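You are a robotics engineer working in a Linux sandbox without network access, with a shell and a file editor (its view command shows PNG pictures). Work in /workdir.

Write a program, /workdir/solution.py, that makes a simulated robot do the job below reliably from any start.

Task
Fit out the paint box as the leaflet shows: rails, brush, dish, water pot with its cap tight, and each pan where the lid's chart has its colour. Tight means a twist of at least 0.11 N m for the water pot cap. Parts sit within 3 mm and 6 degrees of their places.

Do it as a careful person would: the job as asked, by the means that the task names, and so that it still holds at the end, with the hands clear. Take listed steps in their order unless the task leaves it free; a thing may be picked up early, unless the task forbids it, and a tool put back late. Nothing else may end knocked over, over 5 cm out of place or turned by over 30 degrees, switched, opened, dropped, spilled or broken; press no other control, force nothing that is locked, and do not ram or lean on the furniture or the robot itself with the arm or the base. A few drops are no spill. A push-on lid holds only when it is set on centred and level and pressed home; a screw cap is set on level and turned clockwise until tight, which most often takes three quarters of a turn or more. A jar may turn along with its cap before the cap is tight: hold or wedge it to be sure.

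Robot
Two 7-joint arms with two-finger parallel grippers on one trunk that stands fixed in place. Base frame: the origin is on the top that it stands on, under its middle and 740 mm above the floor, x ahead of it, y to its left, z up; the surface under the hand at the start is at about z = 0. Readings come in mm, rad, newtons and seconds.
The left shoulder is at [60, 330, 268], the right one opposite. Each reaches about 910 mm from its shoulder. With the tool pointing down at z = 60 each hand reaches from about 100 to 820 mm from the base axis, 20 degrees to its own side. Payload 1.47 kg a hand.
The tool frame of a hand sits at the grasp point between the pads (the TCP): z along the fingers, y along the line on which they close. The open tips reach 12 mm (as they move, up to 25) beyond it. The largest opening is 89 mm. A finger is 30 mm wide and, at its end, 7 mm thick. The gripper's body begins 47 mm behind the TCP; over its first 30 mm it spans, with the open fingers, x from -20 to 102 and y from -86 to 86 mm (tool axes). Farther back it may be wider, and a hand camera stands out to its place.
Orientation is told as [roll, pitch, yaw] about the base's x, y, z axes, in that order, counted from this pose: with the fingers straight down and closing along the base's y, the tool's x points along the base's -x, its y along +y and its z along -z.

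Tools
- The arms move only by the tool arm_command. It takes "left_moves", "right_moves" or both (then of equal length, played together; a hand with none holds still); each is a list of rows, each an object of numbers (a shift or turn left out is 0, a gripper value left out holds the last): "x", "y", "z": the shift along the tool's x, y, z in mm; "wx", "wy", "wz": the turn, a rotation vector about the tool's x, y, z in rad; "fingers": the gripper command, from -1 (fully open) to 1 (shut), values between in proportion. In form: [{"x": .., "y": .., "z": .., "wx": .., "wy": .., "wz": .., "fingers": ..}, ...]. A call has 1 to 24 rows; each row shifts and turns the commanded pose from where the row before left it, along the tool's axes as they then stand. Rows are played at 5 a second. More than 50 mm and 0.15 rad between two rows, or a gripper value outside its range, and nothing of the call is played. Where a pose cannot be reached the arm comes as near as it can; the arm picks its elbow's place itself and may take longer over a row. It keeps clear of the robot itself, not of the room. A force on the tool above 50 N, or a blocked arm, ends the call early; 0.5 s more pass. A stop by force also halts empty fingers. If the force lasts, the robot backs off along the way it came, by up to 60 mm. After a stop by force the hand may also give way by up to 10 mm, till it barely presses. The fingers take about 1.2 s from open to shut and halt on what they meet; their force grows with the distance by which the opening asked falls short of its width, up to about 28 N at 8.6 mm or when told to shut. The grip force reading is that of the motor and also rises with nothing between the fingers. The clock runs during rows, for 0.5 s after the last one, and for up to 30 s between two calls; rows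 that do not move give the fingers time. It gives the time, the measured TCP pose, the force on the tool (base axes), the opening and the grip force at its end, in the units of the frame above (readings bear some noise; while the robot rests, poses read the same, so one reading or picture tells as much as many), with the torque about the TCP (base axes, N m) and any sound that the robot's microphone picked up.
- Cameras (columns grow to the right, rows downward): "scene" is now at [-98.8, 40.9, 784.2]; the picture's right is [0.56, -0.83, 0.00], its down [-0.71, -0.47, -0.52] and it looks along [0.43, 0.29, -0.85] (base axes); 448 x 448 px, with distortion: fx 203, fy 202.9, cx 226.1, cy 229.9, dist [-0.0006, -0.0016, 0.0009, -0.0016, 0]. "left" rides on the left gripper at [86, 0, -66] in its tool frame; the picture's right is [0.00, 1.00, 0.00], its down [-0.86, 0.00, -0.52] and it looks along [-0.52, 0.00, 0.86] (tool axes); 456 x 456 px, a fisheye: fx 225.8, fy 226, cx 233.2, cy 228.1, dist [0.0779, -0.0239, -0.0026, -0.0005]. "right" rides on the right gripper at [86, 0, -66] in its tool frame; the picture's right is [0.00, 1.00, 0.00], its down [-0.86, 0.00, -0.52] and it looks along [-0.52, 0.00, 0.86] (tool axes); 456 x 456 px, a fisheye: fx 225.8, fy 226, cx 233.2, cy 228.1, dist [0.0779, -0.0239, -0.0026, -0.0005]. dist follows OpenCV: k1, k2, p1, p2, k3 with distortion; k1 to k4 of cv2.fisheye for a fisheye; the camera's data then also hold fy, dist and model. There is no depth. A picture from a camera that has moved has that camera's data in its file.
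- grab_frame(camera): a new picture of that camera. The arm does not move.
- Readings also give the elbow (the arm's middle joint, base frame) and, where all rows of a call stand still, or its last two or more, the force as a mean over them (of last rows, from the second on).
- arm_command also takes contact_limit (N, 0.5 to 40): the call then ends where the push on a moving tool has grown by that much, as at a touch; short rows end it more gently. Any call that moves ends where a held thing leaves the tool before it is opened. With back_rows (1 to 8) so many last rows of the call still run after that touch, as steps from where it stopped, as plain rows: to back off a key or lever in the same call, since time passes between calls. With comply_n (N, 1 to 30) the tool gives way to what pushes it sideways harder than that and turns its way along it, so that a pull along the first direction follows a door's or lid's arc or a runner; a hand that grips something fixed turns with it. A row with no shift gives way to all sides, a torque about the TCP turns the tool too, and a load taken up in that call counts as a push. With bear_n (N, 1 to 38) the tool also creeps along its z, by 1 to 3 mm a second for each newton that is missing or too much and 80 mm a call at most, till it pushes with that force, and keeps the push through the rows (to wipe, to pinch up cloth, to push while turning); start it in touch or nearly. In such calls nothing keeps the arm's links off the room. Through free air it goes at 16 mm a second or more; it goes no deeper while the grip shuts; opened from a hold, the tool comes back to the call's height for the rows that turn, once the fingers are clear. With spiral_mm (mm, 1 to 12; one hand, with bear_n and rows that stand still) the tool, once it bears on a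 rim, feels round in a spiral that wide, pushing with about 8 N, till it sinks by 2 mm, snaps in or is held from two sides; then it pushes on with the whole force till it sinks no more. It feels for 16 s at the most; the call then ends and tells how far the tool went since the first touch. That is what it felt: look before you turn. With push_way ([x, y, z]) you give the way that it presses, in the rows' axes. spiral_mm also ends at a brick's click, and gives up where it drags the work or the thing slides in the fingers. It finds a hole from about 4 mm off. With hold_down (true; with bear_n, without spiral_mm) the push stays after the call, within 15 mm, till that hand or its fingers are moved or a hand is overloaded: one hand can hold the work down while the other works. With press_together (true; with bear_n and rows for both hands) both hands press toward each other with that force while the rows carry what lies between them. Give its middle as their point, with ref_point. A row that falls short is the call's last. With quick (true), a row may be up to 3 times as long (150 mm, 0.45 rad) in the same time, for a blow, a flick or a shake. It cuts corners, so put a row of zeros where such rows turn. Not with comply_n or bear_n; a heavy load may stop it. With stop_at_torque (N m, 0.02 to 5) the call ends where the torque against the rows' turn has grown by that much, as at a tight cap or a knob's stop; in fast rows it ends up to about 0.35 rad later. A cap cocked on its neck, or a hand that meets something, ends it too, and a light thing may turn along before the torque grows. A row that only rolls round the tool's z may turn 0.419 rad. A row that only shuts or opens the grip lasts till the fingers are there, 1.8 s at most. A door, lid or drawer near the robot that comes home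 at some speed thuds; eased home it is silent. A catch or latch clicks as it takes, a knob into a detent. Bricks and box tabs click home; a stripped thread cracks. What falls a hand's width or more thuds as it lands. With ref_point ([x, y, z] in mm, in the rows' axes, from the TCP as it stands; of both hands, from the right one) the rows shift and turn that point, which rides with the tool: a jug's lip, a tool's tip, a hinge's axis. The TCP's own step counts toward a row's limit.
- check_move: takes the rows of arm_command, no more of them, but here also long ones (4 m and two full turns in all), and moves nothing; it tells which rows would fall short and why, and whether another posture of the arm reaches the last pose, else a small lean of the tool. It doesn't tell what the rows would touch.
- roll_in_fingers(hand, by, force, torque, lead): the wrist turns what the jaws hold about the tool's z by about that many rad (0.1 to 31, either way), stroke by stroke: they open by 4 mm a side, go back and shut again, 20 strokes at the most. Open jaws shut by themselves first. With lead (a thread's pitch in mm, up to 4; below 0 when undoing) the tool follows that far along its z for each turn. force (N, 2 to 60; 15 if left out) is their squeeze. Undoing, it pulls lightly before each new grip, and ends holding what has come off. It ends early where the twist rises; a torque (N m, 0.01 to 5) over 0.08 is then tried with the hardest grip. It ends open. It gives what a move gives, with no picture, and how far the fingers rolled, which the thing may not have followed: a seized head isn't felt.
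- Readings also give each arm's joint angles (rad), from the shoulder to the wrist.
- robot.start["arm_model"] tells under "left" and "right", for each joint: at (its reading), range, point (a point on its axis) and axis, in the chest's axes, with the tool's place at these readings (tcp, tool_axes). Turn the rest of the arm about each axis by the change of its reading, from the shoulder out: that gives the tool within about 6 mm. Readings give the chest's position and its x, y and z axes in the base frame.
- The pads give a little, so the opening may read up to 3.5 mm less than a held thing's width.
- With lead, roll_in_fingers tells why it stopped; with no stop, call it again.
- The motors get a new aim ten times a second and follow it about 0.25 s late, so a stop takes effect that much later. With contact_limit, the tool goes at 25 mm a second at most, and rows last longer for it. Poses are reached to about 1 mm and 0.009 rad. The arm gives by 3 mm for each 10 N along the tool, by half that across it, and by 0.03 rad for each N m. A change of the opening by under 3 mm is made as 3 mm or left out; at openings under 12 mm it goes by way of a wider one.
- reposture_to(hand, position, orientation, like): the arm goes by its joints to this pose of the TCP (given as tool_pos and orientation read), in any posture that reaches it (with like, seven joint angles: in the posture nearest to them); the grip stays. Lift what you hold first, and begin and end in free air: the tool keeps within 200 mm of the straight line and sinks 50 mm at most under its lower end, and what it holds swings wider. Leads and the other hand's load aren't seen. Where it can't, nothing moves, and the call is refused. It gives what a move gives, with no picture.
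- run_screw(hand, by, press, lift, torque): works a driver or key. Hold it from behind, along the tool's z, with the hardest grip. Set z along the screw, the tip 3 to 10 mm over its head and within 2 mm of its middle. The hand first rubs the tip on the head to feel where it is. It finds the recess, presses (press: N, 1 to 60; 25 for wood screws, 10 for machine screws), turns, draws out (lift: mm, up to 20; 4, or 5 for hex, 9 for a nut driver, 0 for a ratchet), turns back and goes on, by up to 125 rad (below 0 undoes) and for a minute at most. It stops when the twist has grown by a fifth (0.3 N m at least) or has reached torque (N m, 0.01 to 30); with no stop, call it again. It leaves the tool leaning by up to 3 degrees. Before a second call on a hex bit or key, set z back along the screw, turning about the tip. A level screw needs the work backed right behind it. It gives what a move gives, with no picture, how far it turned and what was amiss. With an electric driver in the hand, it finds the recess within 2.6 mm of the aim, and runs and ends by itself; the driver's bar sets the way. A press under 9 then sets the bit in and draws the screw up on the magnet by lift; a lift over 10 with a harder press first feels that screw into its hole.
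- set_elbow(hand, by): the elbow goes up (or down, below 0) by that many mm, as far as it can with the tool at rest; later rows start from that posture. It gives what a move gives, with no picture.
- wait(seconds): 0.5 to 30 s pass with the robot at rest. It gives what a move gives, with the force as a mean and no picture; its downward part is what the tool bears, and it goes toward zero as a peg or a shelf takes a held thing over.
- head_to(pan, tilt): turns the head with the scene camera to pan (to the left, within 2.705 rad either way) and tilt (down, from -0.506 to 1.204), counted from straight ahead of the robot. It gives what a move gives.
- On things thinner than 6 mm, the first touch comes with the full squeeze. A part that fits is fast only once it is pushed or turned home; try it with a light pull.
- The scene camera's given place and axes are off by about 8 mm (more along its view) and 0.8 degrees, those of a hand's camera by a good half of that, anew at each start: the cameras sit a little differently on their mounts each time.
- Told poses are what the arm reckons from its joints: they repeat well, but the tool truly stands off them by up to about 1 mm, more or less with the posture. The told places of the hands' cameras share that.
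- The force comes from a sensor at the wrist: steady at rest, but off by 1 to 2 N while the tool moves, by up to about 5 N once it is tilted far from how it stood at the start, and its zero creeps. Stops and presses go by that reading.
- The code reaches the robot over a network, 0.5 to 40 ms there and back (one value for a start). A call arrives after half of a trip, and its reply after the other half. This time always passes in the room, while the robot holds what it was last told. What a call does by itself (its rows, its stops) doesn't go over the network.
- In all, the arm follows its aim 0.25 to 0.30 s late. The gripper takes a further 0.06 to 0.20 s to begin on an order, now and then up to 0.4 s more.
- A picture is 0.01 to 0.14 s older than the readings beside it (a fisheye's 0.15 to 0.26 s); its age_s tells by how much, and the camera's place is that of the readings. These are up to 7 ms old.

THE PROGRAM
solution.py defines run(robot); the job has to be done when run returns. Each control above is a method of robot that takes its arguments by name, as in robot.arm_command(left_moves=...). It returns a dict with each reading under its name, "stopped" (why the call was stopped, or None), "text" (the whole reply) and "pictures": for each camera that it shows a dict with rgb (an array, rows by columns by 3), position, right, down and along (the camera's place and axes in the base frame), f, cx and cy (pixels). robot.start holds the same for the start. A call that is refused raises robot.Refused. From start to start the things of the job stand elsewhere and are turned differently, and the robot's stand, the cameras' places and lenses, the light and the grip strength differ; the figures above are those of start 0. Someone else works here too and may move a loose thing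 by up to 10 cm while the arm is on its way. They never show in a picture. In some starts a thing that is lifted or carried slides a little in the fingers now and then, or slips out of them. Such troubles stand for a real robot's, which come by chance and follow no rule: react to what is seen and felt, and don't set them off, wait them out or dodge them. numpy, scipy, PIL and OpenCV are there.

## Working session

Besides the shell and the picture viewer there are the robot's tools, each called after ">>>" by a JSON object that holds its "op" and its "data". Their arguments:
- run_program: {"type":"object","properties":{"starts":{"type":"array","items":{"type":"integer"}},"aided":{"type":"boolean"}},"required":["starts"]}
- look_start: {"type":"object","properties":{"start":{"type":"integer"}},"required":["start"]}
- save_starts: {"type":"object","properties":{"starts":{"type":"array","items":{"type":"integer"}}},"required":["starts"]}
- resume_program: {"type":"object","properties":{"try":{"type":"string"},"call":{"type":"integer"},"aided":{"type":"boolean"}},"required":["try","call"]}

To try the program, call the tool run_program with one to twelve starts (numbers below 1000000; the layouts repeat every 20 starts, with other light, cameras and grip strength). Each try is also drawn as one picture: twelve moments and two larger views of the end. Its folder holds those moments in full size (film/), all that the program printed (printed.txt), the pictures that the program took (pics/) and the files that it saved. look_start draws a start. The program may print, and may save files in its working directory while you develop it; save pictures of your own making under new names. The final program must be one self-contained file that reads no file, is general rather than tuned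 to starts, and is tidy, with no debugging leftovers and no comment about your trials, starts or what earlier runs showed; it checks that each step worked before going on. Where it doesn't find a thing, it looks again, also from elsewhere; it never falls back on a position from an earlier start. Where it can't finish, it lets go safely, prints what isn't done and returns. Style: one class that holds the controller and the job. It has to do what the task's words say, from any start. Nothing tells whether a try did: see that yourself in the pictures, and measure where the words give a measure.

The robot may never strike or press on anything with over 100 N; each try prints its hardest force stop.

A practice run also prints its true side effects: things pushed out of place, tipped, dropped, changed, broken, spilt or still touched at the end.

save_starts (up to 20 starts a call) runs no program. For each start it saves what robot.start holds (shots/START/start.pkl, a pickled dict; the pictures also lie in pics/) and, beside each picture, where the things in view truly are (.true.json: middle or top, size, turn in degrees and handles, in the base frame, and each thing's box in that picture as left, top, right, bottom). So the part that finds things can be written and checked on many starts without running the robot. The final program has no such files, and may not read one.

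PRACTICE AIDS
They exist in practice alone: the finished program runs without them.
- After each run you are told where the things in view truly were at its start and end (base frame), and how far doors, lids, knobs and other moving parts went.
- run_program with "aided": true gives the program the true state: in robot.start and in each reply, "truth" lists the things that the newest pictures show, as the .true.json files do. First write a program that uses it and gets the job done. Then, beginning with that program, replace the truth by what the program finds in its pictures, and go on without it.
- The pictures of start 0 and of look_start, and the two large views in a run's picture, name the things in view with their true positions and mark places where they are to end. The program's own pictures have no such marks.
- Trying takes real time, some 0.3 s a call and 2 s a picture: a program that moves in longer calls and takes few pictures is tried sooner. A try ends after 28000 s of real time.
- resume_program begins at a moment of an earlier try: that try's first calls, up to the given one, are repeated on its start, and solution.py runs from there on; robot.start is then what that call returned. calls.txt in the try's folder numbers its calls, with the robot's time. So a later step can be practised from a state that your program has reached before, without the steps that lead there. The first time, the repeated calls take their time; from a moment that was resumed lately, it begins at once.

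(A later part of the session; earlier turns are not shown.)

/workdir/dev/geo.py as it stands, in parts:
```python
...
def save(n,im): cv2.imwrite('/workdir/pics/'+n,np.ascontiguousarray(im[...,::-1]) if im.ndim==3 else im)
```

View /workdir/runs/003_start0/film.png

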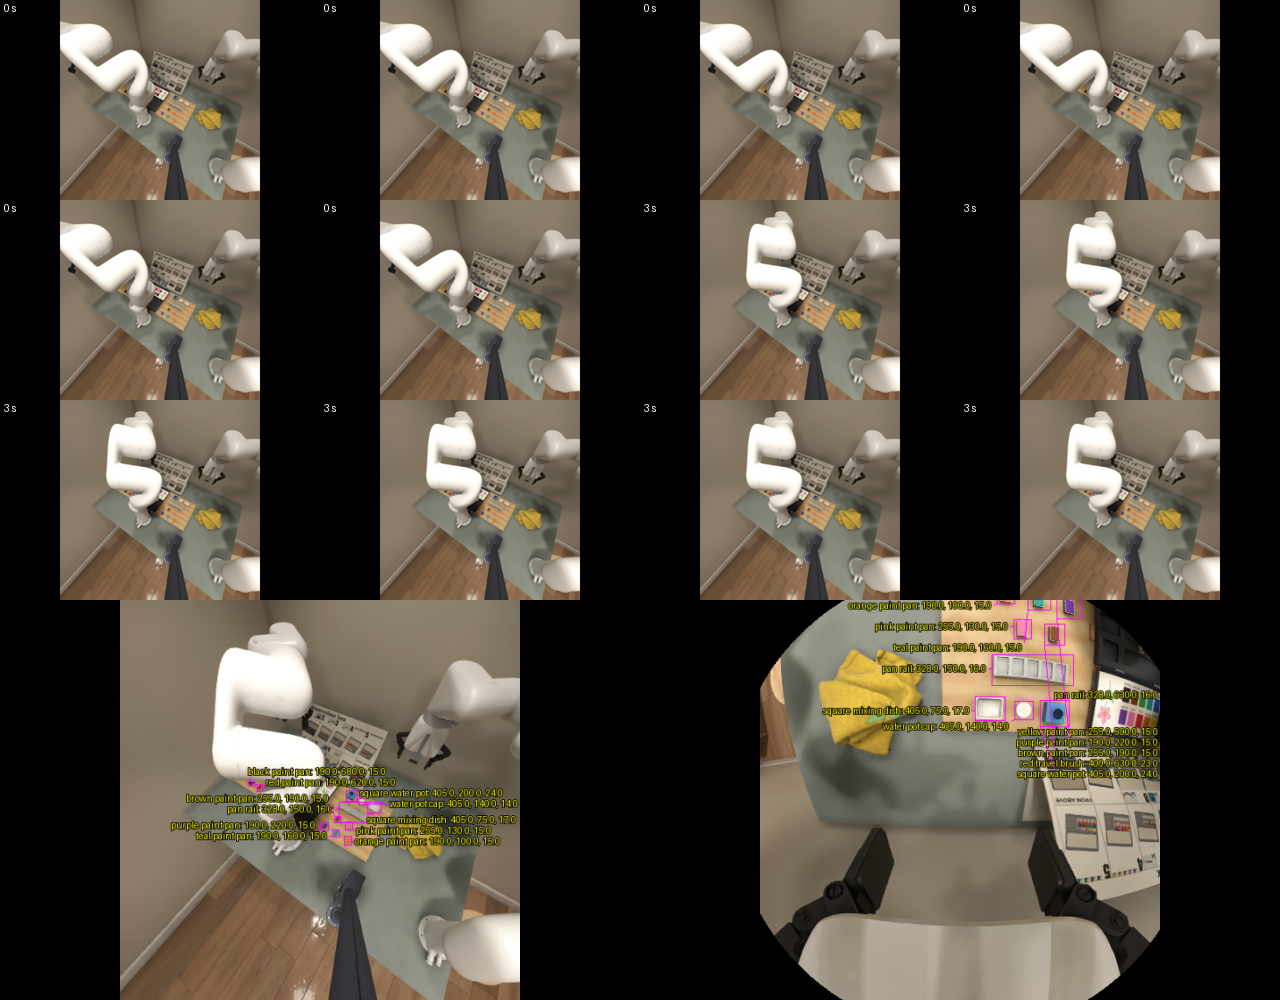

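```bash
cd /workdir; cat > dev/base.py <<'E'
import numpy as np, pickle, math
from scipy.spatial.transform import Rotation as Rot
R0=np.diag([-1.,1.,-1.])
def ori(yaw=0,pitch=0,roll=0): return Rot.from_euler('xyz',[roll,pitch,yaw]).as_matrix()@R0
class B:
    def __init__(s,robot):
        s.r=robot; s.st=dict(robot.start); s.n=0; s.cmd={}
        if 'left_tool_pos' not in s.st: s.upd(robot.wait(seconds=0.5))
        for h in('left','right'): s.cmd[h]=s.pose(h)
    def upd(s,r): s.st.update(r); return r
    def pose(s,h='left'):
        return np.array(s.st[h+'_tool_pos']),Rot.from_euler('xyz',s.st[h+'_orientation']).as_matrix()@R0
    def rows(s,h,wps,step=45,ang=0.14,start=None):
        p,R=start or s.pose(h); out=[]
        for P,Q in wps:
            P=np.array(P,float); rv=Rot.from_matrix(R.T@Q).as_rotvec()
            n=max(1,math.ceil(np.linalg.norm(P-p)/step),math.ceil(np.linalg.norm(rv)/ang))
            d=(P-p)/n; dR=Rot.from_rotvec(rv/n).as_matrix()
            for i in range(n):
                out.append(dict(zip(('x','y','z','wx','wy','wz'),map(float,[*(R.T@d),*(rv/n)])))); R=R@dR
            p=P
        return out
    def go(s,*wps,h='left',f=None,step=45,ang=0.14,**kw):
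        rows=s.rows(h,wps,step,ang)
        if f is not None: rows[0]['fingers']=f
        for i in range(0,len(rows),24):
            r=s.upd(s.r.arm_command(**{h+'_moves':rows[i:i+24]},**kw))
            if r['stopped']: break
        s.say(r,h,wps[-1][0]); return r
    def say(s,r,h='left',tag=''):
        known=('clock','_tool_pos','_orientation','_contact_force','_ft_torque','_opening','_finger_force','_joint angles','_elbow','chest','head pan','joints allow')
        extra=[l for l in r['text'].split('\n') if not any(k in l.split(':')[0] for k in known)]
        print(tag,'->',r.get('clock'),r.get(h+'_tool_pos'),r.get(h+'_orientation'),'F',r.get(h+'_contact_force'),'T',r.get(h+'_ft_torque'),'op',r.get(h+'_opening'),r.get(h+'_finger_force'),'q',r.get(h+'_joint angles'),r['stopped'],extra)
    def check(s,*wps,h='left'):
        return s.r.check_move(**{h+'_moves':s.rows(h,wps,1000,1.6)})['text']
    def pic(s,name,cam='left'):
        r=s.r.grab_frame(camera=cam); p=dict(r['pictures'][cam]); p['truth']=r.get('truth')
        p['st']={k:v for k,v in s.st.items() if k not in('pictures','truth','text')}
        pickle.dump(p,open(name+'.pkl','wb')); return p
E
cat > solution.py <<'E'
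import sys; sys.path.insert(0,'/workdir/dev')
from base import *
def run(robot):
    b=B(robot); D=math.radians
    b.go(([400,-200,320],ori(0)),h='right')
    b.go(([350,500,330],ori(0)))
    b.go(([530,500,260],ori(0,D(-25)))); b.pic('leafL')
    b.go(([530,280,260],ori(0,D(-25)))); b.pic('leafR')
    b.go(([520,250,140],ori(0,D(-25)))); b.pic('leafR2')
    b.go(([520,450,140],ori(0,D(-25)))); b.pic('leafL2')
    b.go(([600,400,230],ori(0,D(-25)))); b.pic('leafM')
    b.go(([350,400,230],ori(0)))
    b.go(([350,400,150],ori(0))); b.pic('box0')
    T={'railB':(258,425),'railF':(198,425),'panF5':(198,371),'panB5':(258,371),'pot':(256,320),'dish':(198,319),'purple':(190,220),'green':(190,560)}
    for n,(x,y) in T.items():
        for yaw in (0,90,180,-90,-180):
            h=D(yaw)
            print(n,yaw,b.check(([350,400,150],ori(h/2)),([350,400,150],ori(h)),([x,y,100],ori(h)),([x,y,35],ori(h))))
E
```

```text
(no output)
```

>>> {"op": "run_program", "data": {"starts": [0], "aided": true}}

```text
start 0: the program ran to its end; ended at 17 s after 55 calls; force stops 0; side effects: none; picture: runs/004_start0/film.png
truly, at the start (base frame, mm): pan rail middle [328.0, 630.0, 16.0], turned -90.0 degrees; pan rail middle [328.0, 150.0, 16.0], turned -90.0 degrees; yellow paint pan middle [255.0, 590.0, 15.0], turned -90.0 degrees; orange paint pan middle [190.0, 100.0, 15.0], turned -90.0 degrees; red paint pan middle [190.0, 620.0, 15.0], turned -90.0 degrees; pink paint pan middle [255.0, 130.0, 15.0], turned -90.0 degrees; purple paint pan middle [190.0, 220.0, 15.0], turned -90.0 degrees; blue paint pan middle [255.0, 650.0, 15.0], turned -90.0 degrees; teal paint pan middle [190.0, 160.0, 15.0], turned -90.0 degrees; green paint pan middle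 [190.0, 560.0, 15.0], turned -90.0 degrees; brown paint pan middle [255.0, 190.0, 15.0], turned -90.0 degrees; black paint pan middle [190.0, 680.0, 15.0], turned -90.0 degrees; red travel brush middle [400.0, 630.0, 23.0], turned -90.0 degrees; square mixing dish middle [405.0, 75.0, 17.0], turned -90.0 degrees; square water pot middle [405.0, 200.0, 24.0], turned -90.0 degrees; water pot cap middle [405.0, 140.0, 14.0], turned -90.0 degrees
truly, at the end (base frame, mm): pan rail middle [328.0, 630.0, 16.0], turned -90.0 degrees; pan rail middle [328.0, 150.0, 16.0], turned -90.0 degrees; yellow paint pan middle [255.0, 590.0, 15.0], turned -90.0 degrees; orange paint pan middle [190.0, 100.0, 15.0], turned -90.0 degrees; red paint pan middle [190.0, 620.0, 15.0], turned -90.0 degrees; pink paint pan middle [255.0, 130.0, 15.0], turned -90.0 degrees; purple paint pan middle [190.0, 220.0, 15.0], turned -90.0 degrees; blue paint pan middle [255.0, 650.0, 15.0], turned -90.0 degrees; teal paint pan middle [190.0, 160.0, 15.0], turned -90.0 degrees; green paint pan middle [190.0, 560.0, 15.0], turned -90.0 degrees; brown paint pan middle [255.0, 190.0, 15.0], turned -90.0 degrees; black paint pan middle [190.0, 680.0, 15.0], turned -90.0 degrees; red travel brush middle [400.0, 630.0, 23.0], turned -90.0 degrees; square mixing dish middle [405.0, 75.0, 17.0], turned -90.0 degrees; square water pot middle [405.0, 200.0, 24.0], turned -90.0 degrees; water pot cap middle [405.0, 140.0, 14.0], turned -90.0 degrees
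truly, parts that move: paint box lid turns from 0 (shut) to 180 (open) degrees: 180 at the start, 180 to 180 on the way, 180 at the end
 row is in reach
dish 0 left hand would fall short: row 3, 4 (row 3: the arm would meet the robot's body; short by 45.0 mm and 0.0 rad; no clear posture reaches the last pose from here; it does with the tool turned by [0.0, 0.524, 0.0] rad about the base axes)
dish 90 left hand would fall short: row 2, 3, 4 (row 2: joint 2, 7 at its end (1 is at the shoulder); short by 1.0 mm and 0.297 rad; no clear posture reaches the last pose from here; it does with the tool turned by [0.0, 0.524, 0.0] rad about the base axes)
dish 180 left hand would fall short: row 1, 2, 3, 4 (row 1: joint 2, 7 at its end (1 is at the shoulder); short by 1.0 mm and 0.279 rad; another posture of the arm reaches the last pose)
dish -90 left hand would fall short: row 3, 4 (row 3: the arm would meet the robot's body; short by 21.0 mm and 0.0 rad; no clear posture reaches the last pose from here; it does with the tool turned by [0.0, 0.524, 0.0] rad about the base axes)
dish -180 left hand would fall short: row 4 (row 4: joint 2, 4 at its end (1 is at the shoulder); short by 66.0 mm and 0.0 rad; another posture of the arm reaches the last pose)
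purple 0 left hand would fall short: row 3, 4 (row 3: the arm would meet the robot's body; short by 72.0 mm and 0.0 rad; another posture of the arm reaches the last pose)
purple 90 left hand would fall short: row 2, 3, 4 (row 2: joint 2, 7 at its end (1 is at the shoulder); short by 1.0 mm and 0.297 rad; another posture of the arm reaches the last pose)
purple 180 left hand would fall short: row 1, 2, 3, 4 (row 1: joint 2, 7 at its end (1 is at the shoulder); short by 1.0 mm and 0.279 rad; another posture of the arm reaches the last pose)
purple -90 left hand would fall short: row 4 (row 4: joint 4, 7 at its end (1 is at the shoulder); short by 11.0 mm and 0.0 rad; another posture of the arm reaches the last pose)
purple -180 left hand would fall short: row 4 (row 4: joint 2, 4 at its end (1 is at the shoulder); short by 6.0 mm and 0.0 rad; another posture of the arm reaches the last pose)
green 0 every row is in reach
green 90 left hand would fall short: row 2, 3, 4 (row 2: joint 2, 7 at its end (1 is at the shoulder); short by 1.0 mm and 0.297 rad; another posture of the arm reaches the last pose)
green 180 left hand would fall short: row 1, 2, 3, 4 (row 1: joint 2, 7 at its end (1 is at the shoulder); short by 1.0 mm and 0.279 rad; another posture of the arm reaches the last pose)
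green -90 every row is in reach
green -180 every row is in reach
```

```bash
cd /workdir; sed 's/left hand would fall short//; s/(1 is at the shoulder)//; s/of the arm reaches the last pose//; s/reaches the last pose from here//;s/rad about the base axes//' runs/004_start0/printed.txt | cut -c1-230 | head -36; python3 -c "
import sys; sys.path.insert(0,'dev')
from geo import *
ims=[cv2.resize(pickle.load(open(f'runs/004_start0/{n}.pkl','rb'))['rgb'][::-1,::-1][70:],None,fx=2.2,fy=2.2,interpolation=cv2.INTER_CUBIC) for n in ['leafL','leafM','leafL2','leafR2']]
save('v.png',np.vstack([np.hstack(ims[:2]),np.hstack(ims[2:])]))
"
```

```text
[400, -200, 320] -> 1.8 [399.1, -200.2, 319.9] [0.001, -0.002, -0.002] F [-0.2, -0.3, 0.2] T [0.03, -0.04, 0.0] op 88.8 0.0 q [0.447, -0.396, -0.068, 2.166, -0.024, 1.368, -2.751] None []
[350, 500, 330] -> 5.0 [349.6, 501.2, 330.6] [0.0, -0.002, 0.0] F [0.1, 0.1, 0.2] T [-0.01, 0.03, 0.01] op 88.8 0.0 q [-1.237, -0.581, 0.52, 2.196, 0.279, 1.47, 2.321] None []
[530, 500, 260] -> 6.6 [529.9, 500.5, 258.9] [-0.003, -0.431, -0.001] F [0.0, -0.2, 0.1] T [0.01, 0.02, 0.01] op 88.8 0.1 q [-1.204, -0.239, 0.766, 2.264, 0.532, 0.716, 2.374] None []
[530, 280, 260] -> 8.3 [530.2, 279.5, 259.2] [0.002, -0.436, 0.0] F [0.1, 0.1, 0.2] T [-0.01, 0.03, 0.0] op 88.8 0.0 q [-0.988, -0.562, 1.016, 2.365, 0.691, 0.738, 2.761] None []
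[520, 250, 140] -> 10.3 [521.6, 249.3, 140.5] [0.0, -0.436, 0.002] F [0.3, 0.0, 0.1] T [0.0, 0.05, 0.01] op 88.8 0.1 q [-1.189, -0.377, 1.47, 2.524, 0.803, 0.319, 2.768] None []
[520, 450, 140] -> 11.9 [519.7, 450.3, 139.9] [-0.002, -0.437, 0.0] F [-0.1, 0.2, 0.0] T [-0.03, -0.01, -0.01] op 88.8 0.1 q [-1.367, -0.089, 1.138, 2.513, 0.641, 0.291, 2.346] None []
[600, 400, 230] -> 13.1 [599.8, 400.1, 230.8] [0.002, -0.436, 0.0] F [-1.5, 0.0, 0.7] T [0.03, -0.02, 0.0] op 88.8 0.5 q [-1.58, -0.072, 1.428, 2.204, 0.253, 0.527, 2.815] None []
[350, 400, 230] -> 15.1 [350.2, 398.7, 228.5] [0.0, -0.009, -0.004] F [-0.2, 0.2, 0.5] T [-0.01, -0.03, 0.0] op 88.8 0.1 q [-1.065, -0.808, 0.677, 2.559, 0.494, 1.293, 2.438] None []
[350, 400, 150] -> 16.1 [348.8, 400.4, 149.8] [0.001, 0.005, 0.004] F [0.0, 0.2, -0.2] T [-0.02, 0.0, 0.0] op 88.8 0.0 q [-1.068, -0.702, 0.813, 2.71, 0.571, 1.04, 2.44] None []
railB 0 every row is in reach
railB 90 : row 2, 3, 4 (row 2: joint 2, 7 at its end ; short by 1.0 mm and 0.297 rad; another posture )
railB 180 : row 1, 2, 3, 4 (row 1: joint 2, 7 at its end ; short by 1.0 mm and 0.279 rad; another posture )
railB -90 every row is in reach
railB -180 every row is in reach
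railF 0 : row 4 (row 4: joint 4, 7 at its end ; short by 61.0 mm and 0.0 rad; another posture )
railF 90 : row 2, 3, 4 (row 2: joint 2, 7 at its end ; short by 1.0 mm and 0.297 rad; another posture )
railF 180 : row 1, 2, 3, 4 (row 1: joint 2, 7 at its end ; short by 1.0 mm and 0.279 rad; another posture )
railF -90 : row 4 (row 4: joint 2, 4 at its end ; short by 17.0 mm and 0.0 rad; another posture )
railF -180 : row 4 (row 4: joint 2, 4 at its end ; short by 17.0 mm and 0.0 rad; another posture )
panF5 0 : row 3, 4 (row 3: the arm would meet the robot's body; short by 51.0 mm and 0.0 rad; no clear posture ; it does with the tool turned by [-0.524, 0.0, 0.0] )
panF5 90 : row 2, 3, 4 (row 2: joint 2, 7 at its end ; short by 1.0 mm and 0.297 rad; no clear posture ; it does with the tool turned by [-0.192, 0.192, 0.0] )
panF5 180 : row 1, 2, 3, 4 (row 1: joint 2, 7 at its end ; short by 1.0 mm and 0.279 rad; another posture )
panF5 -90 : row 3, 4 (row 3: the arm would meet the robot's body; short by 10.0 mm and 0.0 rad; no clear posture ; it does with the tool turned by [0.0, 0.262, 0.0] )
panF5 -180 : row 4 (row 4: joint 2, 4 at its end ; short by 56.0 mm and 0.0 rad; another posture )
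panB5 0 : row 4 (row 4: joint 4, 7 at its end ; short by 11.0 mm and 0.0 rad; another posture )
panB5 90 : row 2, 3, 4 (row 2: joint 2, 7 at its end ; short by 1.0 mm and 0.297 rad; another posture )
panB5 180 : row 1, 2, 3, 4 (row 1: joint 2, 7 at its end ; short by 1.0 mm and 0.279 rad; another posture )
panB5 -90 every row is in reach
panB5 -180 every row is in reach
pot 0 : row 4 (row 4: the arm would meet the robot's body; short by 43.0 mm and 0.0 rad; another posture )
pot 90 : row 2, 3, 4 (row 2: joint 2, 7 at its end ; short by 1.0 mm and 0.297 rad; another posture )
pot 180 : row 1, 2, 3, 4 (row 1: joint 2, 7 at its end ; short by 1.0 mm and 0.279 rad; another posture )
pot -90 every row is in reach
pot -180 every row is in reach
dish 0 : row 3, 4 (row 3: the arm would meet the robot's body; short by 45.0 mm and 0.0 rad; no clear posture ; it does with the tool turned by [0.0, 0.524, 0.0] )
dish 90 : row 2, 3, 4 (row 2: joint 2, 7 at its end ; short by 1.0 mm and 0.297 rad; no clear posture ; it does with the tool turned by [0.0, 0.524, 0.0] )
```

View /workdir/pics/v.png

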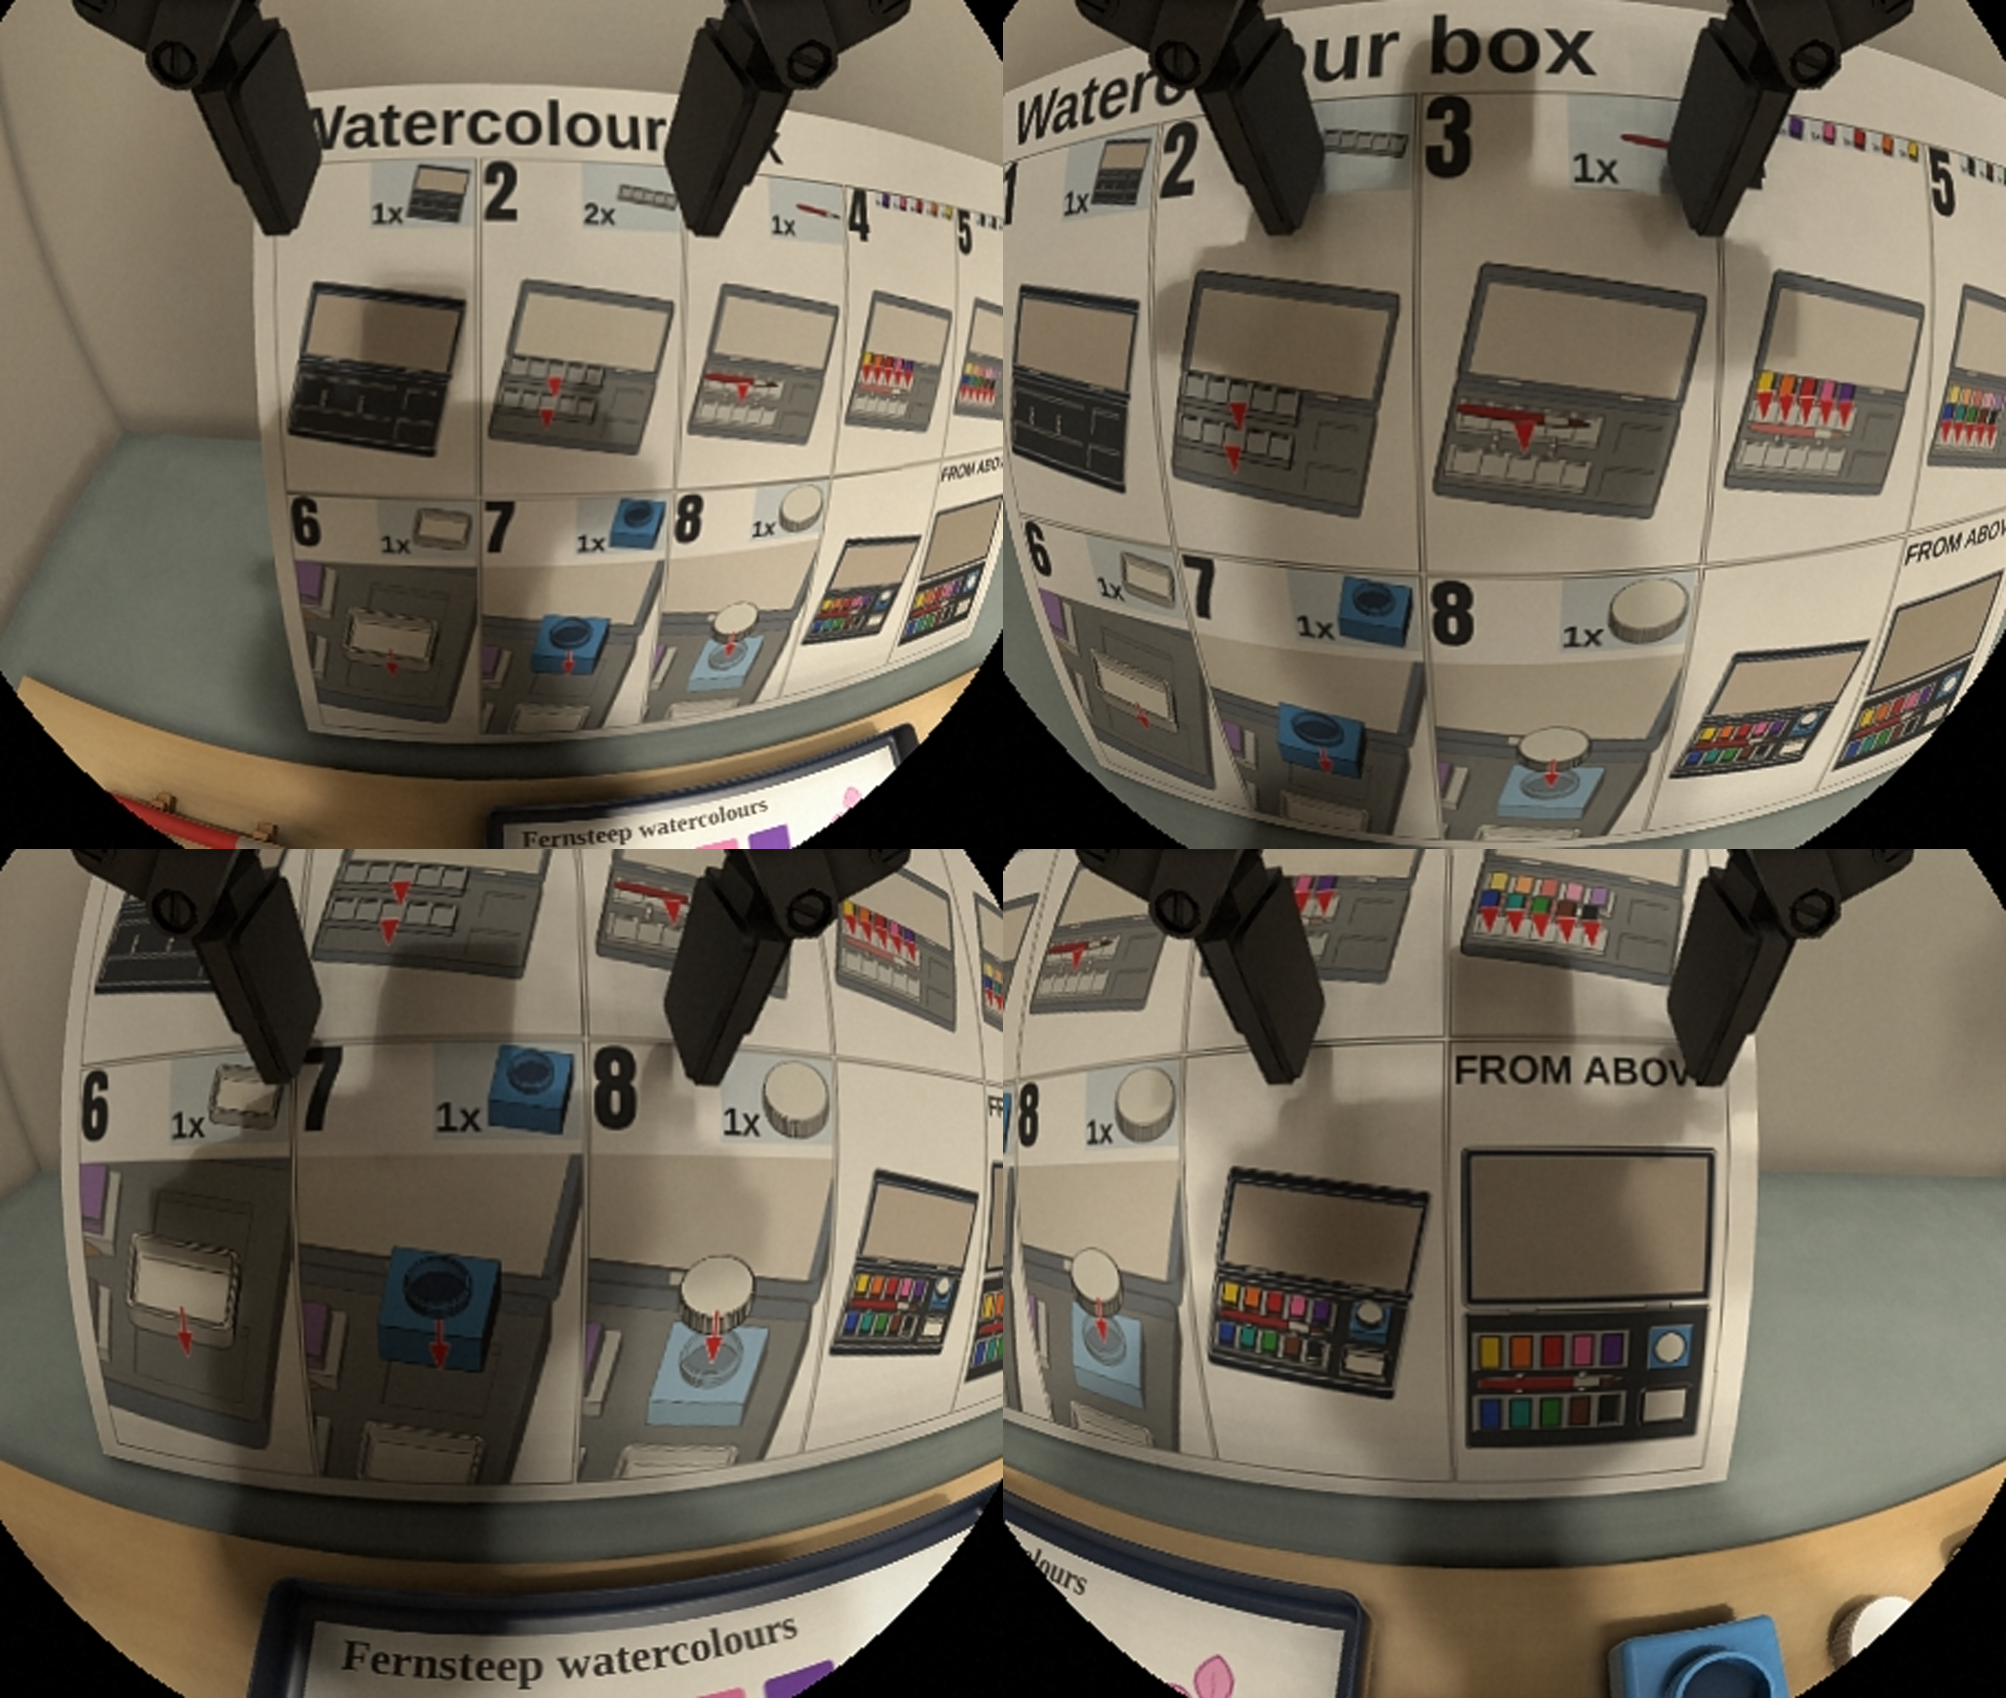

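```bash
cd /workdir; cat > dev/kin.py <<'E'
import numpy as np, pickle
from scipy.spatial.transform import Rotation as Rot
from scipy.optimize import least_squares
M=pickle.load(open('/workdir/shots/0/start.pkl','rb'))['arm_model']
def fk(q,h='left'):
    m=M[h]; R=np.eye(3); t=np.array([0,0,268.]); pts=[]
    for i in range(7):
        a=np.array(m['axis'][i]); a/=np.linalg.norm(a); p=np.array(m['point'][i]); pts.append(R@p+t)
        Q=Rot.from_rotvec(a*(q[i]-m['at'][i])).as_matrix()
        t=t+R@(p-Q@p); R=R@Q
    return R@np.array(m['tcp'])+t, R@np.array(m['tool_axes']).T, np.array(pts)
def ik(P,Q,q0,extra,h='left'):
    def f(q):
        p,R,pts=fk(q,h)
        return np.r_[(p-P)/100,Rot.from_matrix(R@Q.T).as_rotvec(),extra(q,pts)]
    r=least_squares(f,q0); return r.x,np.abs(r.fun).max()
E
python3 -c "
import sys; sys.path.insert(0,'dev')
from kin import *; from base import ori
np.set_printoptions(precision=2,suppress=True,linewidth=200)
print(fk([-1.068, -0.702, 0.813, 2.71, 0.571, 1.04, 2.44])[0])
T={'dish':(198,319,180),'panF5':(198,371,180),'panF1':(198,479,180),'railF':(198,425,-90),'pot':(256,320,180),'purple':(190,220,180),'orange':(190,100,180),'black':(190,680,180),'brush':(400,630,-90),'railR':(328,150,-90),'dish0':(405,75,180)}
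for q5 in (2.6,-2.6,1.6,-1.6):
  print('q5',q5)
  for n,(x,y,yaw) in T.items():
    out=n.ljust(7)
    for z in (35,120):
      az=np.arctan2(y-330,x-60)
      q,e=ik(np.array([x,y,z]),ori(np.radians(yaw)),[-az,0,0,2.7,q5,-.5*(abs(q5)>2),0],lambda q,pts:[q[4]-q5])
      q[6]=(q[6]+np.pi)%(2*np.pi)-np.pi
      out+=f' {q} {e:.2f}'
    print(out)
"; python3 -c "
import sys; sys.path.insert(0,'/workdir/dev')
from geo import *
save('v.png',cv2.resize(pickle.load(open(f'/workdir/runs/004_start0/box0.pkl','rb'))['rgb'][::-1,::-1][120:],None,fx=3,fy=3,interpolation=cv2.INTER_CUBIC))"
```

```text
[349.14 400.83 150.2 ]
q5 2.6
dish    [-1.93  0.31  2.27  2.94  2.6  -0.47 -2.28] 0.00 [ 1.17 -0.72 -0.69  2.87  2.6  -0.94 -2.19] 0.00
panF5   [-2.26  0.3   2.22  2.92  2.6  -0.47 -2.66] 0.00 [ 0.8  -0.69 -0.7   2.85  2.6  -0.93 -2.57] 0.00
panF1   [ 0.95 -0.25 -1.58  2.71  2.6  -0.49  3.  ] 0.00 [ 0.44 -0.49 -0.97  2.65  2.6  -0.86  3.04] 0.00
railF   [ 0.78 -0.26 -1.16  2.83  2.6  -0.47 -1.45] 0.00 [ 0.53 -0.6  -0.79  2.77  2.6  -0.89 -1.38] 0.00
pot     [-1.4   0.24  1.64  2.73  2.6  -0.49 -2.4 ] 0.00 [ 1.28 -0.51 -0.93  2.68  2.6  -0.86 -2.35] 0.00
purple  [ 2.12 -0.26 -1.19  2.82  2.6  -0.47 -1.72] 0.00 [ 1.84 -0.59 -0.8   2.77  2.6  -0.89 -1.65] 0.00
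orange  [ 3.32 -0.32 -2.1   2.49  2.6  -0.55 -1.47] 0.00 [ 2.7  -0.41 -1.39  2.44  2.6  -0.86 -1.44] 0.00
black   [-1.74  0.56  0.7   2.05  2.6  -0.72  2.45] 0.00 [ 1.11 -0.5  -2.08  2.01  2.6  -0.95  2.45] 0.00
brush   [-1.12  0.77  0.61  1.67  2.6  -0.88 -1.85] 0.00 [ 1.9  -0.68 -2.34  1.62  2.6  -1.07 -1.86] 0.00
railR   [-0.05  0.44  0.81  2.26  2.6  -0.64 -0.41] 0.00 [ 2.64 -0.43 -1.81  2.22  2.6  -0.89 -0.4 ] 0.00
dish0   [ 3.35 -0.7  -2.51  1.8   2.6  -0.83 -2.04] 0.00 [ 3.18 -0.62 -2.28  1.75  2.6  -1.03 -2.04] 0.00
q5 -2.6
dish    [ 2.09  0.31 -2.27  2.94 -2.6  -0.47  2.44] 0.00 [-1.01 -0.72  0.69  2.87 -2.6  -0.94  2.34] 0.00
panF5   [ 1.68  0.3  -2.22  2.92 -2.6  -0.47  2.08] 0.00 [-1.38 -0.69  0.7   2.85 -2.6  -0.93  1.99] 0.00
panF1   [-2.59 -0.25  1.58  2.71 -2.6  -0.49  1.64] 0.00 [-2.08 -0.49  0.97  2.65 -2.6  -0.86  1.59] 0.00
railF   [-1.99 -0.26  1.16  2.83 -2.6  -0.47 -2.9 ] 0.00 [-1.73 -0.6   0.79  2.77 -2.6  -0.89 -2.97] 0.00
pot     [ 1.5   0.24 -1.64  2.73 -2.6  -0.49  2.5 ] 0.00 [-1.18 -0.51  0.93  2.68 -2.6  -0.86  2.46] 0.00
purple  [-0.71 -0.26  1.19  2.82 -2.6  -0.47  3.12] 0.00 [-0.43 -0.59  0.8   2.77 -2.6  -0.89  3.06] 0.00
orange  [-1.21 -0.32  2.1   2.49 -2.6  -0.55 -2.7 ] 0.00 [-0.58 -0.41  1.39  2.44 -2.6  -0.86 -2.73] 0.00
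black   [-3.83 -0.56  2.44  2.05 -2.6  -0.72  1.4 ] 0.00 [ 2.74 -0.5  -4.2   2.01 -2.6  -0.95  1.4 ] 0.00
brush   [-0.33  0.77 -0.61  1.67 -2.6  -0.88 -2.73] 0.00 [-3.35 -0.68  2.34  1.62 -2.6  -1.07 -2.73] 0.00
railR   [ 1.23  0.44 -0.81  2.26 -2.6  -0.64 -1.55] 0.00 [-1.46 -0.43  1.81  2.22 -2.6  -0.89 -1.56] 0.00
dish0   [ 1.07  0.7  -0.63  1.8  -2.6  -0.83 -2.97] 0.00 [-5.05  0.62  5.42  1.75 -2.6  -1.03 -2.97] 0.00
q5 1.6
dish    [ 1.87 -1.77 -1.54  3.12  1.6  -1.77 -1.29] 0.00 [ 2.16 -2.3  -3.49  3.95  1.6  -3.4   0.86] 0.00
panF5   [-0.72 -1.93  1.66  3.31  1.6   1.94 -0.89] 0.00 [ 1.7  -2.96 -2.04  3.38  1.61 -3.18 -0.92] 0.25
panF1   [ 0.49 -1.62  1.67  3.95  1.6   1.68 -0.32] 0.00 [-4.59 -2.64 -0.92  2.99  1.65  3.5  -2.02] 0.11
railF   [ 1.21 -1.72 -1.52  3.02  1.6  -1.72 -0.49] 0.00 [ 1.84 -2.75 -1.14  3.18  1.64 -2.87 -0.06] 0.19
pot     [-1.25  1.68  1.63  2.91  1.6  -1.69 -1.48] 0.00 [ 2.53 -2.64 -0.97  3.02  1.66 -2.77 -1.13] 0.15
purple  [ 2.52 -1.72 -1.52  3.01  1.6  -1.72 -0.76] 0.00 [ 3.14 -2.72 -1.12  3.17  1.65 -2.85 -0.34] 0.18
orange  [-0.15  1.61  1.62  2.65  1.6  -1.63 -0.64] 0.00 [-1.67 -2.7   0.11  2.7   1.6   3.09 -0.17] 0.00
black   [-2.83 -1.71  1.5   2.47  1.6   1.73 -2.15] 0.00 [-3.1  -2.1   1.06  2.4   1.6   2.29 -2.21] 0.00
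brush   [ 0.59  1.66 -1.64  2.19  1.6   1.68 -0.02] 0.00 [-2.69 -1.85  1.16  2.13  1.6   2.06 -0.05] 0.00
railR   [-0.87 -1.76  1.5   2.64  1.6   1.77  1.21] 0.00 [ 2.82 -1.96 -1.13  2.38  1.6  -2.15  0.41] 0.00
dish0   [ 2.01  1.67 -1.65  2.28  1.6   1.69 -0.26] 0.00 [-1.29 -1.91  1.14  2.22  1.6   2.12 -0.29] 0.00
q5 -1.6
dish    [ 1.43  1.77 -1.6   3.12 -1.6  -1.77  1.45] 0.00 [-2.   -2.3   3.49  3.95 -1.6  -3.4  -0.7 ] 0.00
panF5   [-2.08 -1.76  1.53  3.1  -1.6  -1.76  1.1 ] 0.00 [-2.3  -2.96  2.01  3.38 -1.61 -3.18  0.35] 0.25
panF1   [-2.68 -1.67  1.51  2.88 -1.6  -1.68  0.73] 0.00 [-3.34 -2.64  0.92  2.99 -1.65 -2.78  0.38] 0.11
railF   [ 0.11 -1.93 -1.62  3.19 -1.6   1.94  1.73] 0.00 [ 3.24 -2.75  1.14  3.18 -1.64  3.41  1.99] 0.19
pot     [ 1.35  1.68 -1.63  2.91 -1.6  -1.69  1.58] 0.00 [-2.43 -2.64  0.97  3.02 -1.66 -2.77  1.23] 0.15
purple  [-0.38 -1.66 -1.68  3.82 -1.6   1.72  0.3 ] 0.00 [ 4.54 -2.72  1.12  3.17 -1.65  3.44  1.75] 0.18
orange  [ 2.32 -1.82 -1.52  2.84 -1.6   1.83  2.01] 0.00 [-0.77 -1.81 -2.14  4.25 -1.6   2.18  0.4 ] 0.00
black   [-0.21  1.56 -1.6   2.19 -1.6  -1.59  0.74] 0.00 [ 0.67 -2.1  -1.06  2.4  -1.6   2.29 -0.22] 0.00
brush   [ 0.09  1.54 -1.59  1.79 -1.6  -1.58  3.02] 0.00 [ 1.24 -1.85 -1.16  2.13 -1.6   2.06  1.74] 0.00
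railR   [ 1.69  1.57 -1.61  2.41 -1.6  -1.6  -2.29] 0.00 [-1.64 -1.96  1.13  2.38 -1.6  -2.15 -2.37] 0.00
dish0   [ 2.4  -1.67 -1.5   2.28 -1.6   1.69  1.53] 0.00 [ 2.57 -1.91 -1.14  2.22 -1.6   2.12  1.56] 0.00
```

View /workdir/pics/v.png

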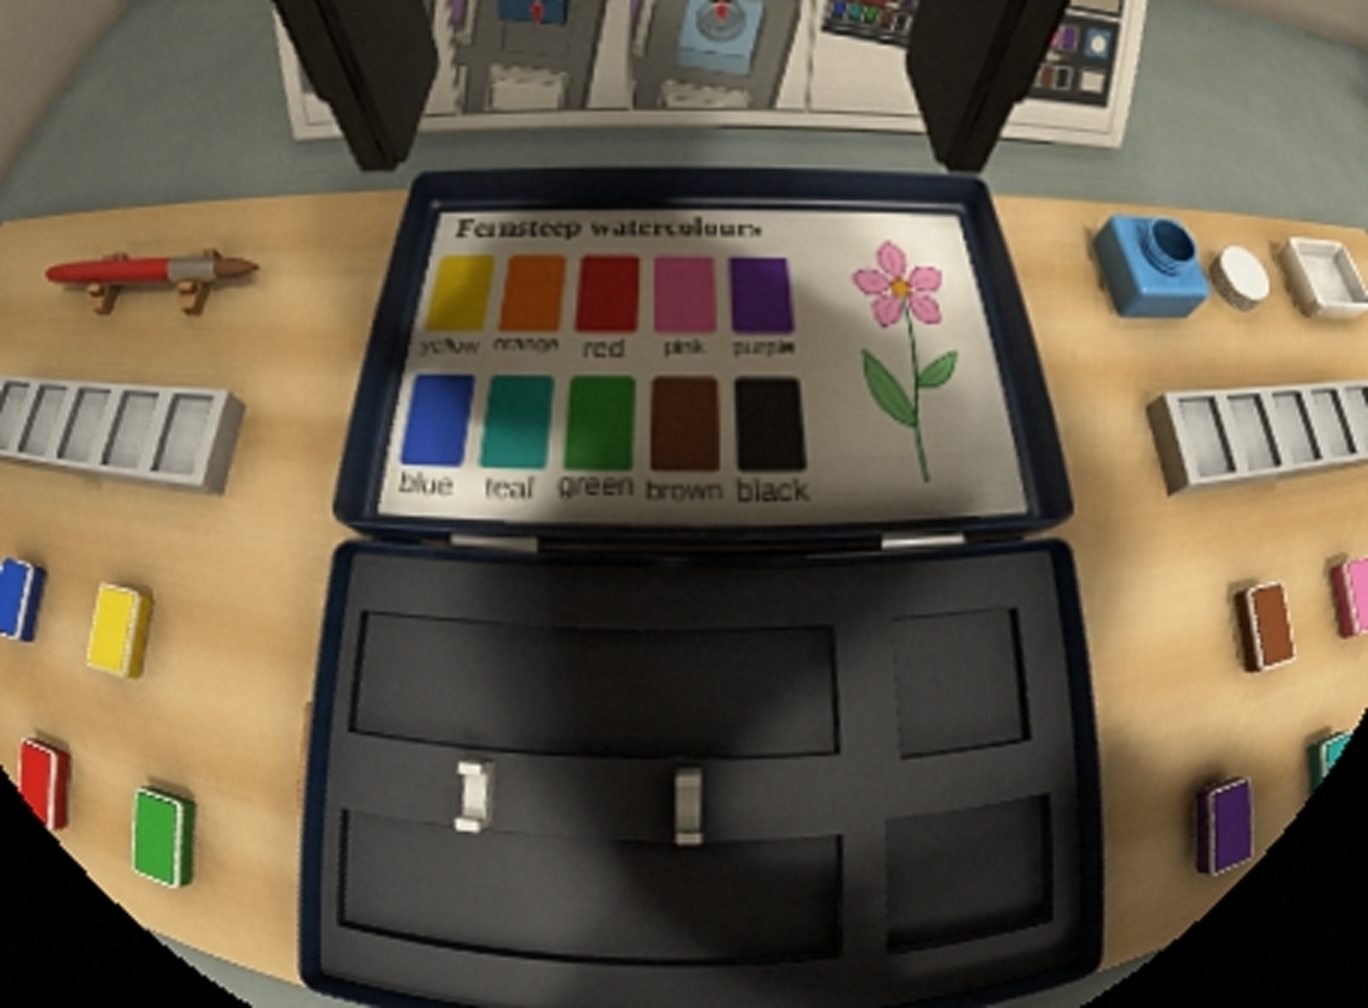

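```bash
cd /workdir; python3 -c "
import sys; sys.path.insert(0,'dev')
from kin import *; from base import ori
np.set_printoptions(precision=2,suppress=True,linewidth=200)
for P in ([330,400,300],[330,400,250],[330,400,200],[400,400,300],[450,400,300],[250,400,200],[250,400,250]):
  for q5 in (2.9,2.6):
    print(P,ik(np.array(P),ori(np.radians(-90)),[0.3,-.5,-.5,2.3,q5,-1.2,-1],lambda q,pts:[q[4]-q5]))
"
cat > solution.py <<'E'
import sys; sys.path.insert(0,'/workdir/dev')
from base import *
def run(robot):
    b=B(robot); D=math.radians
    b.go(([400,-250,320],ori(0)),h='right')
    b.go(([330,450,330],ori(D(-60))))
    b.say(b.upd(robot.reposture_to(hand='left',position=[330,400,270],orientation=[0,0,D(-90)],like=[0.5,-0.4,-0.6,2.2,2.8,-1.4,-1.1])))
    b.pic('c0')
    i=1
    for P,yaw in (([300,400,200],-90),([300,400,200],-150),([330,400,200],0),([330,400,200],90),([330,400,130],0),([350,420,110],-90),([230,420,110],-90),([230,340,110],-90),([230,420,75],-90),([240,320,75],-90)):
        b.go((P,ori(D(yaw)))); b.upd(robot.wait(seconds=0.5)); b.pic(f'c{i}'); i+=1
    b.go(([260,400,110],ori(D(-90))),f=0.15); b.say(b.upd(robot.wait(seconds=1)))
    T={'railF':(198,425),'panF5':(198,371),'panF4':(198,398),'panF1':(198,479),'pot':(256,320),'dish':(198,319),'purple':(190,220)}
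    for n,(x,y) in T.items():
        for yaw in (0,90,-90,-180):
            h=D(yaw); m=D((yaw-90)/2)
            print(n,yaw,b.check(([300,400,110],ori(m)),([300,400,110],ori(h)),([x,y,80],ori(h)),([x,y,40],ori(h))))
    for n,P in (('yellow',[255,590,70]),('rail',[328,630,70]),('brush',[400,630,70]),('pot',[405,200,90]),('cap',[405,130,75]),('dish',[405,75,70]),('orange',[190,100,70]),('purple',[190,220,70])):
        p=b.pose()[0]
        b.go(([p[0],p[1],110],ori(D(-90))),([P[0],P[1],110],ori(D(-90))),(P,ori(D(-90)))); b.upd(robot.wait(seconds=0.5)); b.pic(n)
E
cat > dev/pr.sh <<'E'
#!/bin/bash
d=${1:-$(ls -d /workdir/runs/*/ | tail -1)}
sed 's/left hand would fall short//; s/(1 is at the shoulder)//; s/of the arm reaches the last pose//; s/reaches the last pose from here//;s/rad about the base axes//; s/, /,/g; s/None \[\]//' $d/printed.txt | cut -c1-${2:-330}
E
chmod +x dev/pr.sh
```

```text
[330, 400, 300] (array([ 0.87, -0.3 , -0.89,  2.02,  2.9 , -1.32, -1.51]), np.float64(4.533787915397821e-11))
[330, 400, 300] (array([ 1.35, -0.64, -1.04,  2.06,  2.6 , -1.46, -1.09]), np.float64(5.684341886080802e-15))
[330, 400, 250] (array([ 0.88, -0.28, -0.94,  2.14,  2.9 , -1.18, -1.52]), np.float64(4.522167030675775e-10))
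[330, 400, 250] (array([ 1.3 , -0.59, -1.1 ,  2.18,  2.6 , -1.3 , -1.13]), np.float64(3.4106051316484808e-15))
[330, 400, 200] (array([ 0.97, -0.24, -1.07,  2.24,  2.9 , -1.03, -1.53]), np.float64(6.906475391588174e-14))
[330, 400, 200] (array([ 1.31, -0.53, -1.2 ,  2.28,  2.6 , -1.14, -1.16]), np.float64(4.376943252282217e-14))
[400, 400, 300] (array([ 1.75, -0.24, -1.74,  1.76,  2.9 , -1.34, -1.51]), np.float64(4.4906300900038334e-14))
[400, 400, 300] (array([ 1.72, -0.54, -1.43,  1.8 ,  2.6 , -1.45, -1.18]), np.float64(2.813749233609997e-13))
[450, 400, 300] (array([-0.81,  0.32,  0.84,  1.54,  2.9 , -1.39, -1.52]), np.float64(1.1937117960769683e-14))
[450, 400, 300] (array([ 2.05, -0.55, -1.75,  1.57,  2.6 , -1.48, -1.25]), np.float64(8.640199666842818e-14))
[250, 400, 200] (array([ 0.35, -0.44, -0.51,  2.49,  2.9 , -1.05, -1.57]), np.float64(2.3987922759260984e-12))
[250, 400, 200] (array([ 0.93, -0.71, -0.83,  2.54,  2.6 , -1.19, -1.1 ]), np.float64(1.52173537745639e-11))
[250, 400, 250] (array([ 0.38, -0.49, -0.49,  2.39,  2.9 , -1.21, -1.54]), np.float64(6.934897101018578e-14))
[250, 400, 250] (array([ 1.03, -0.81, -0.78,  2.44,  2.6 , -1.38, -1.02]), np.float64(5.684341886080802e-15))
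```

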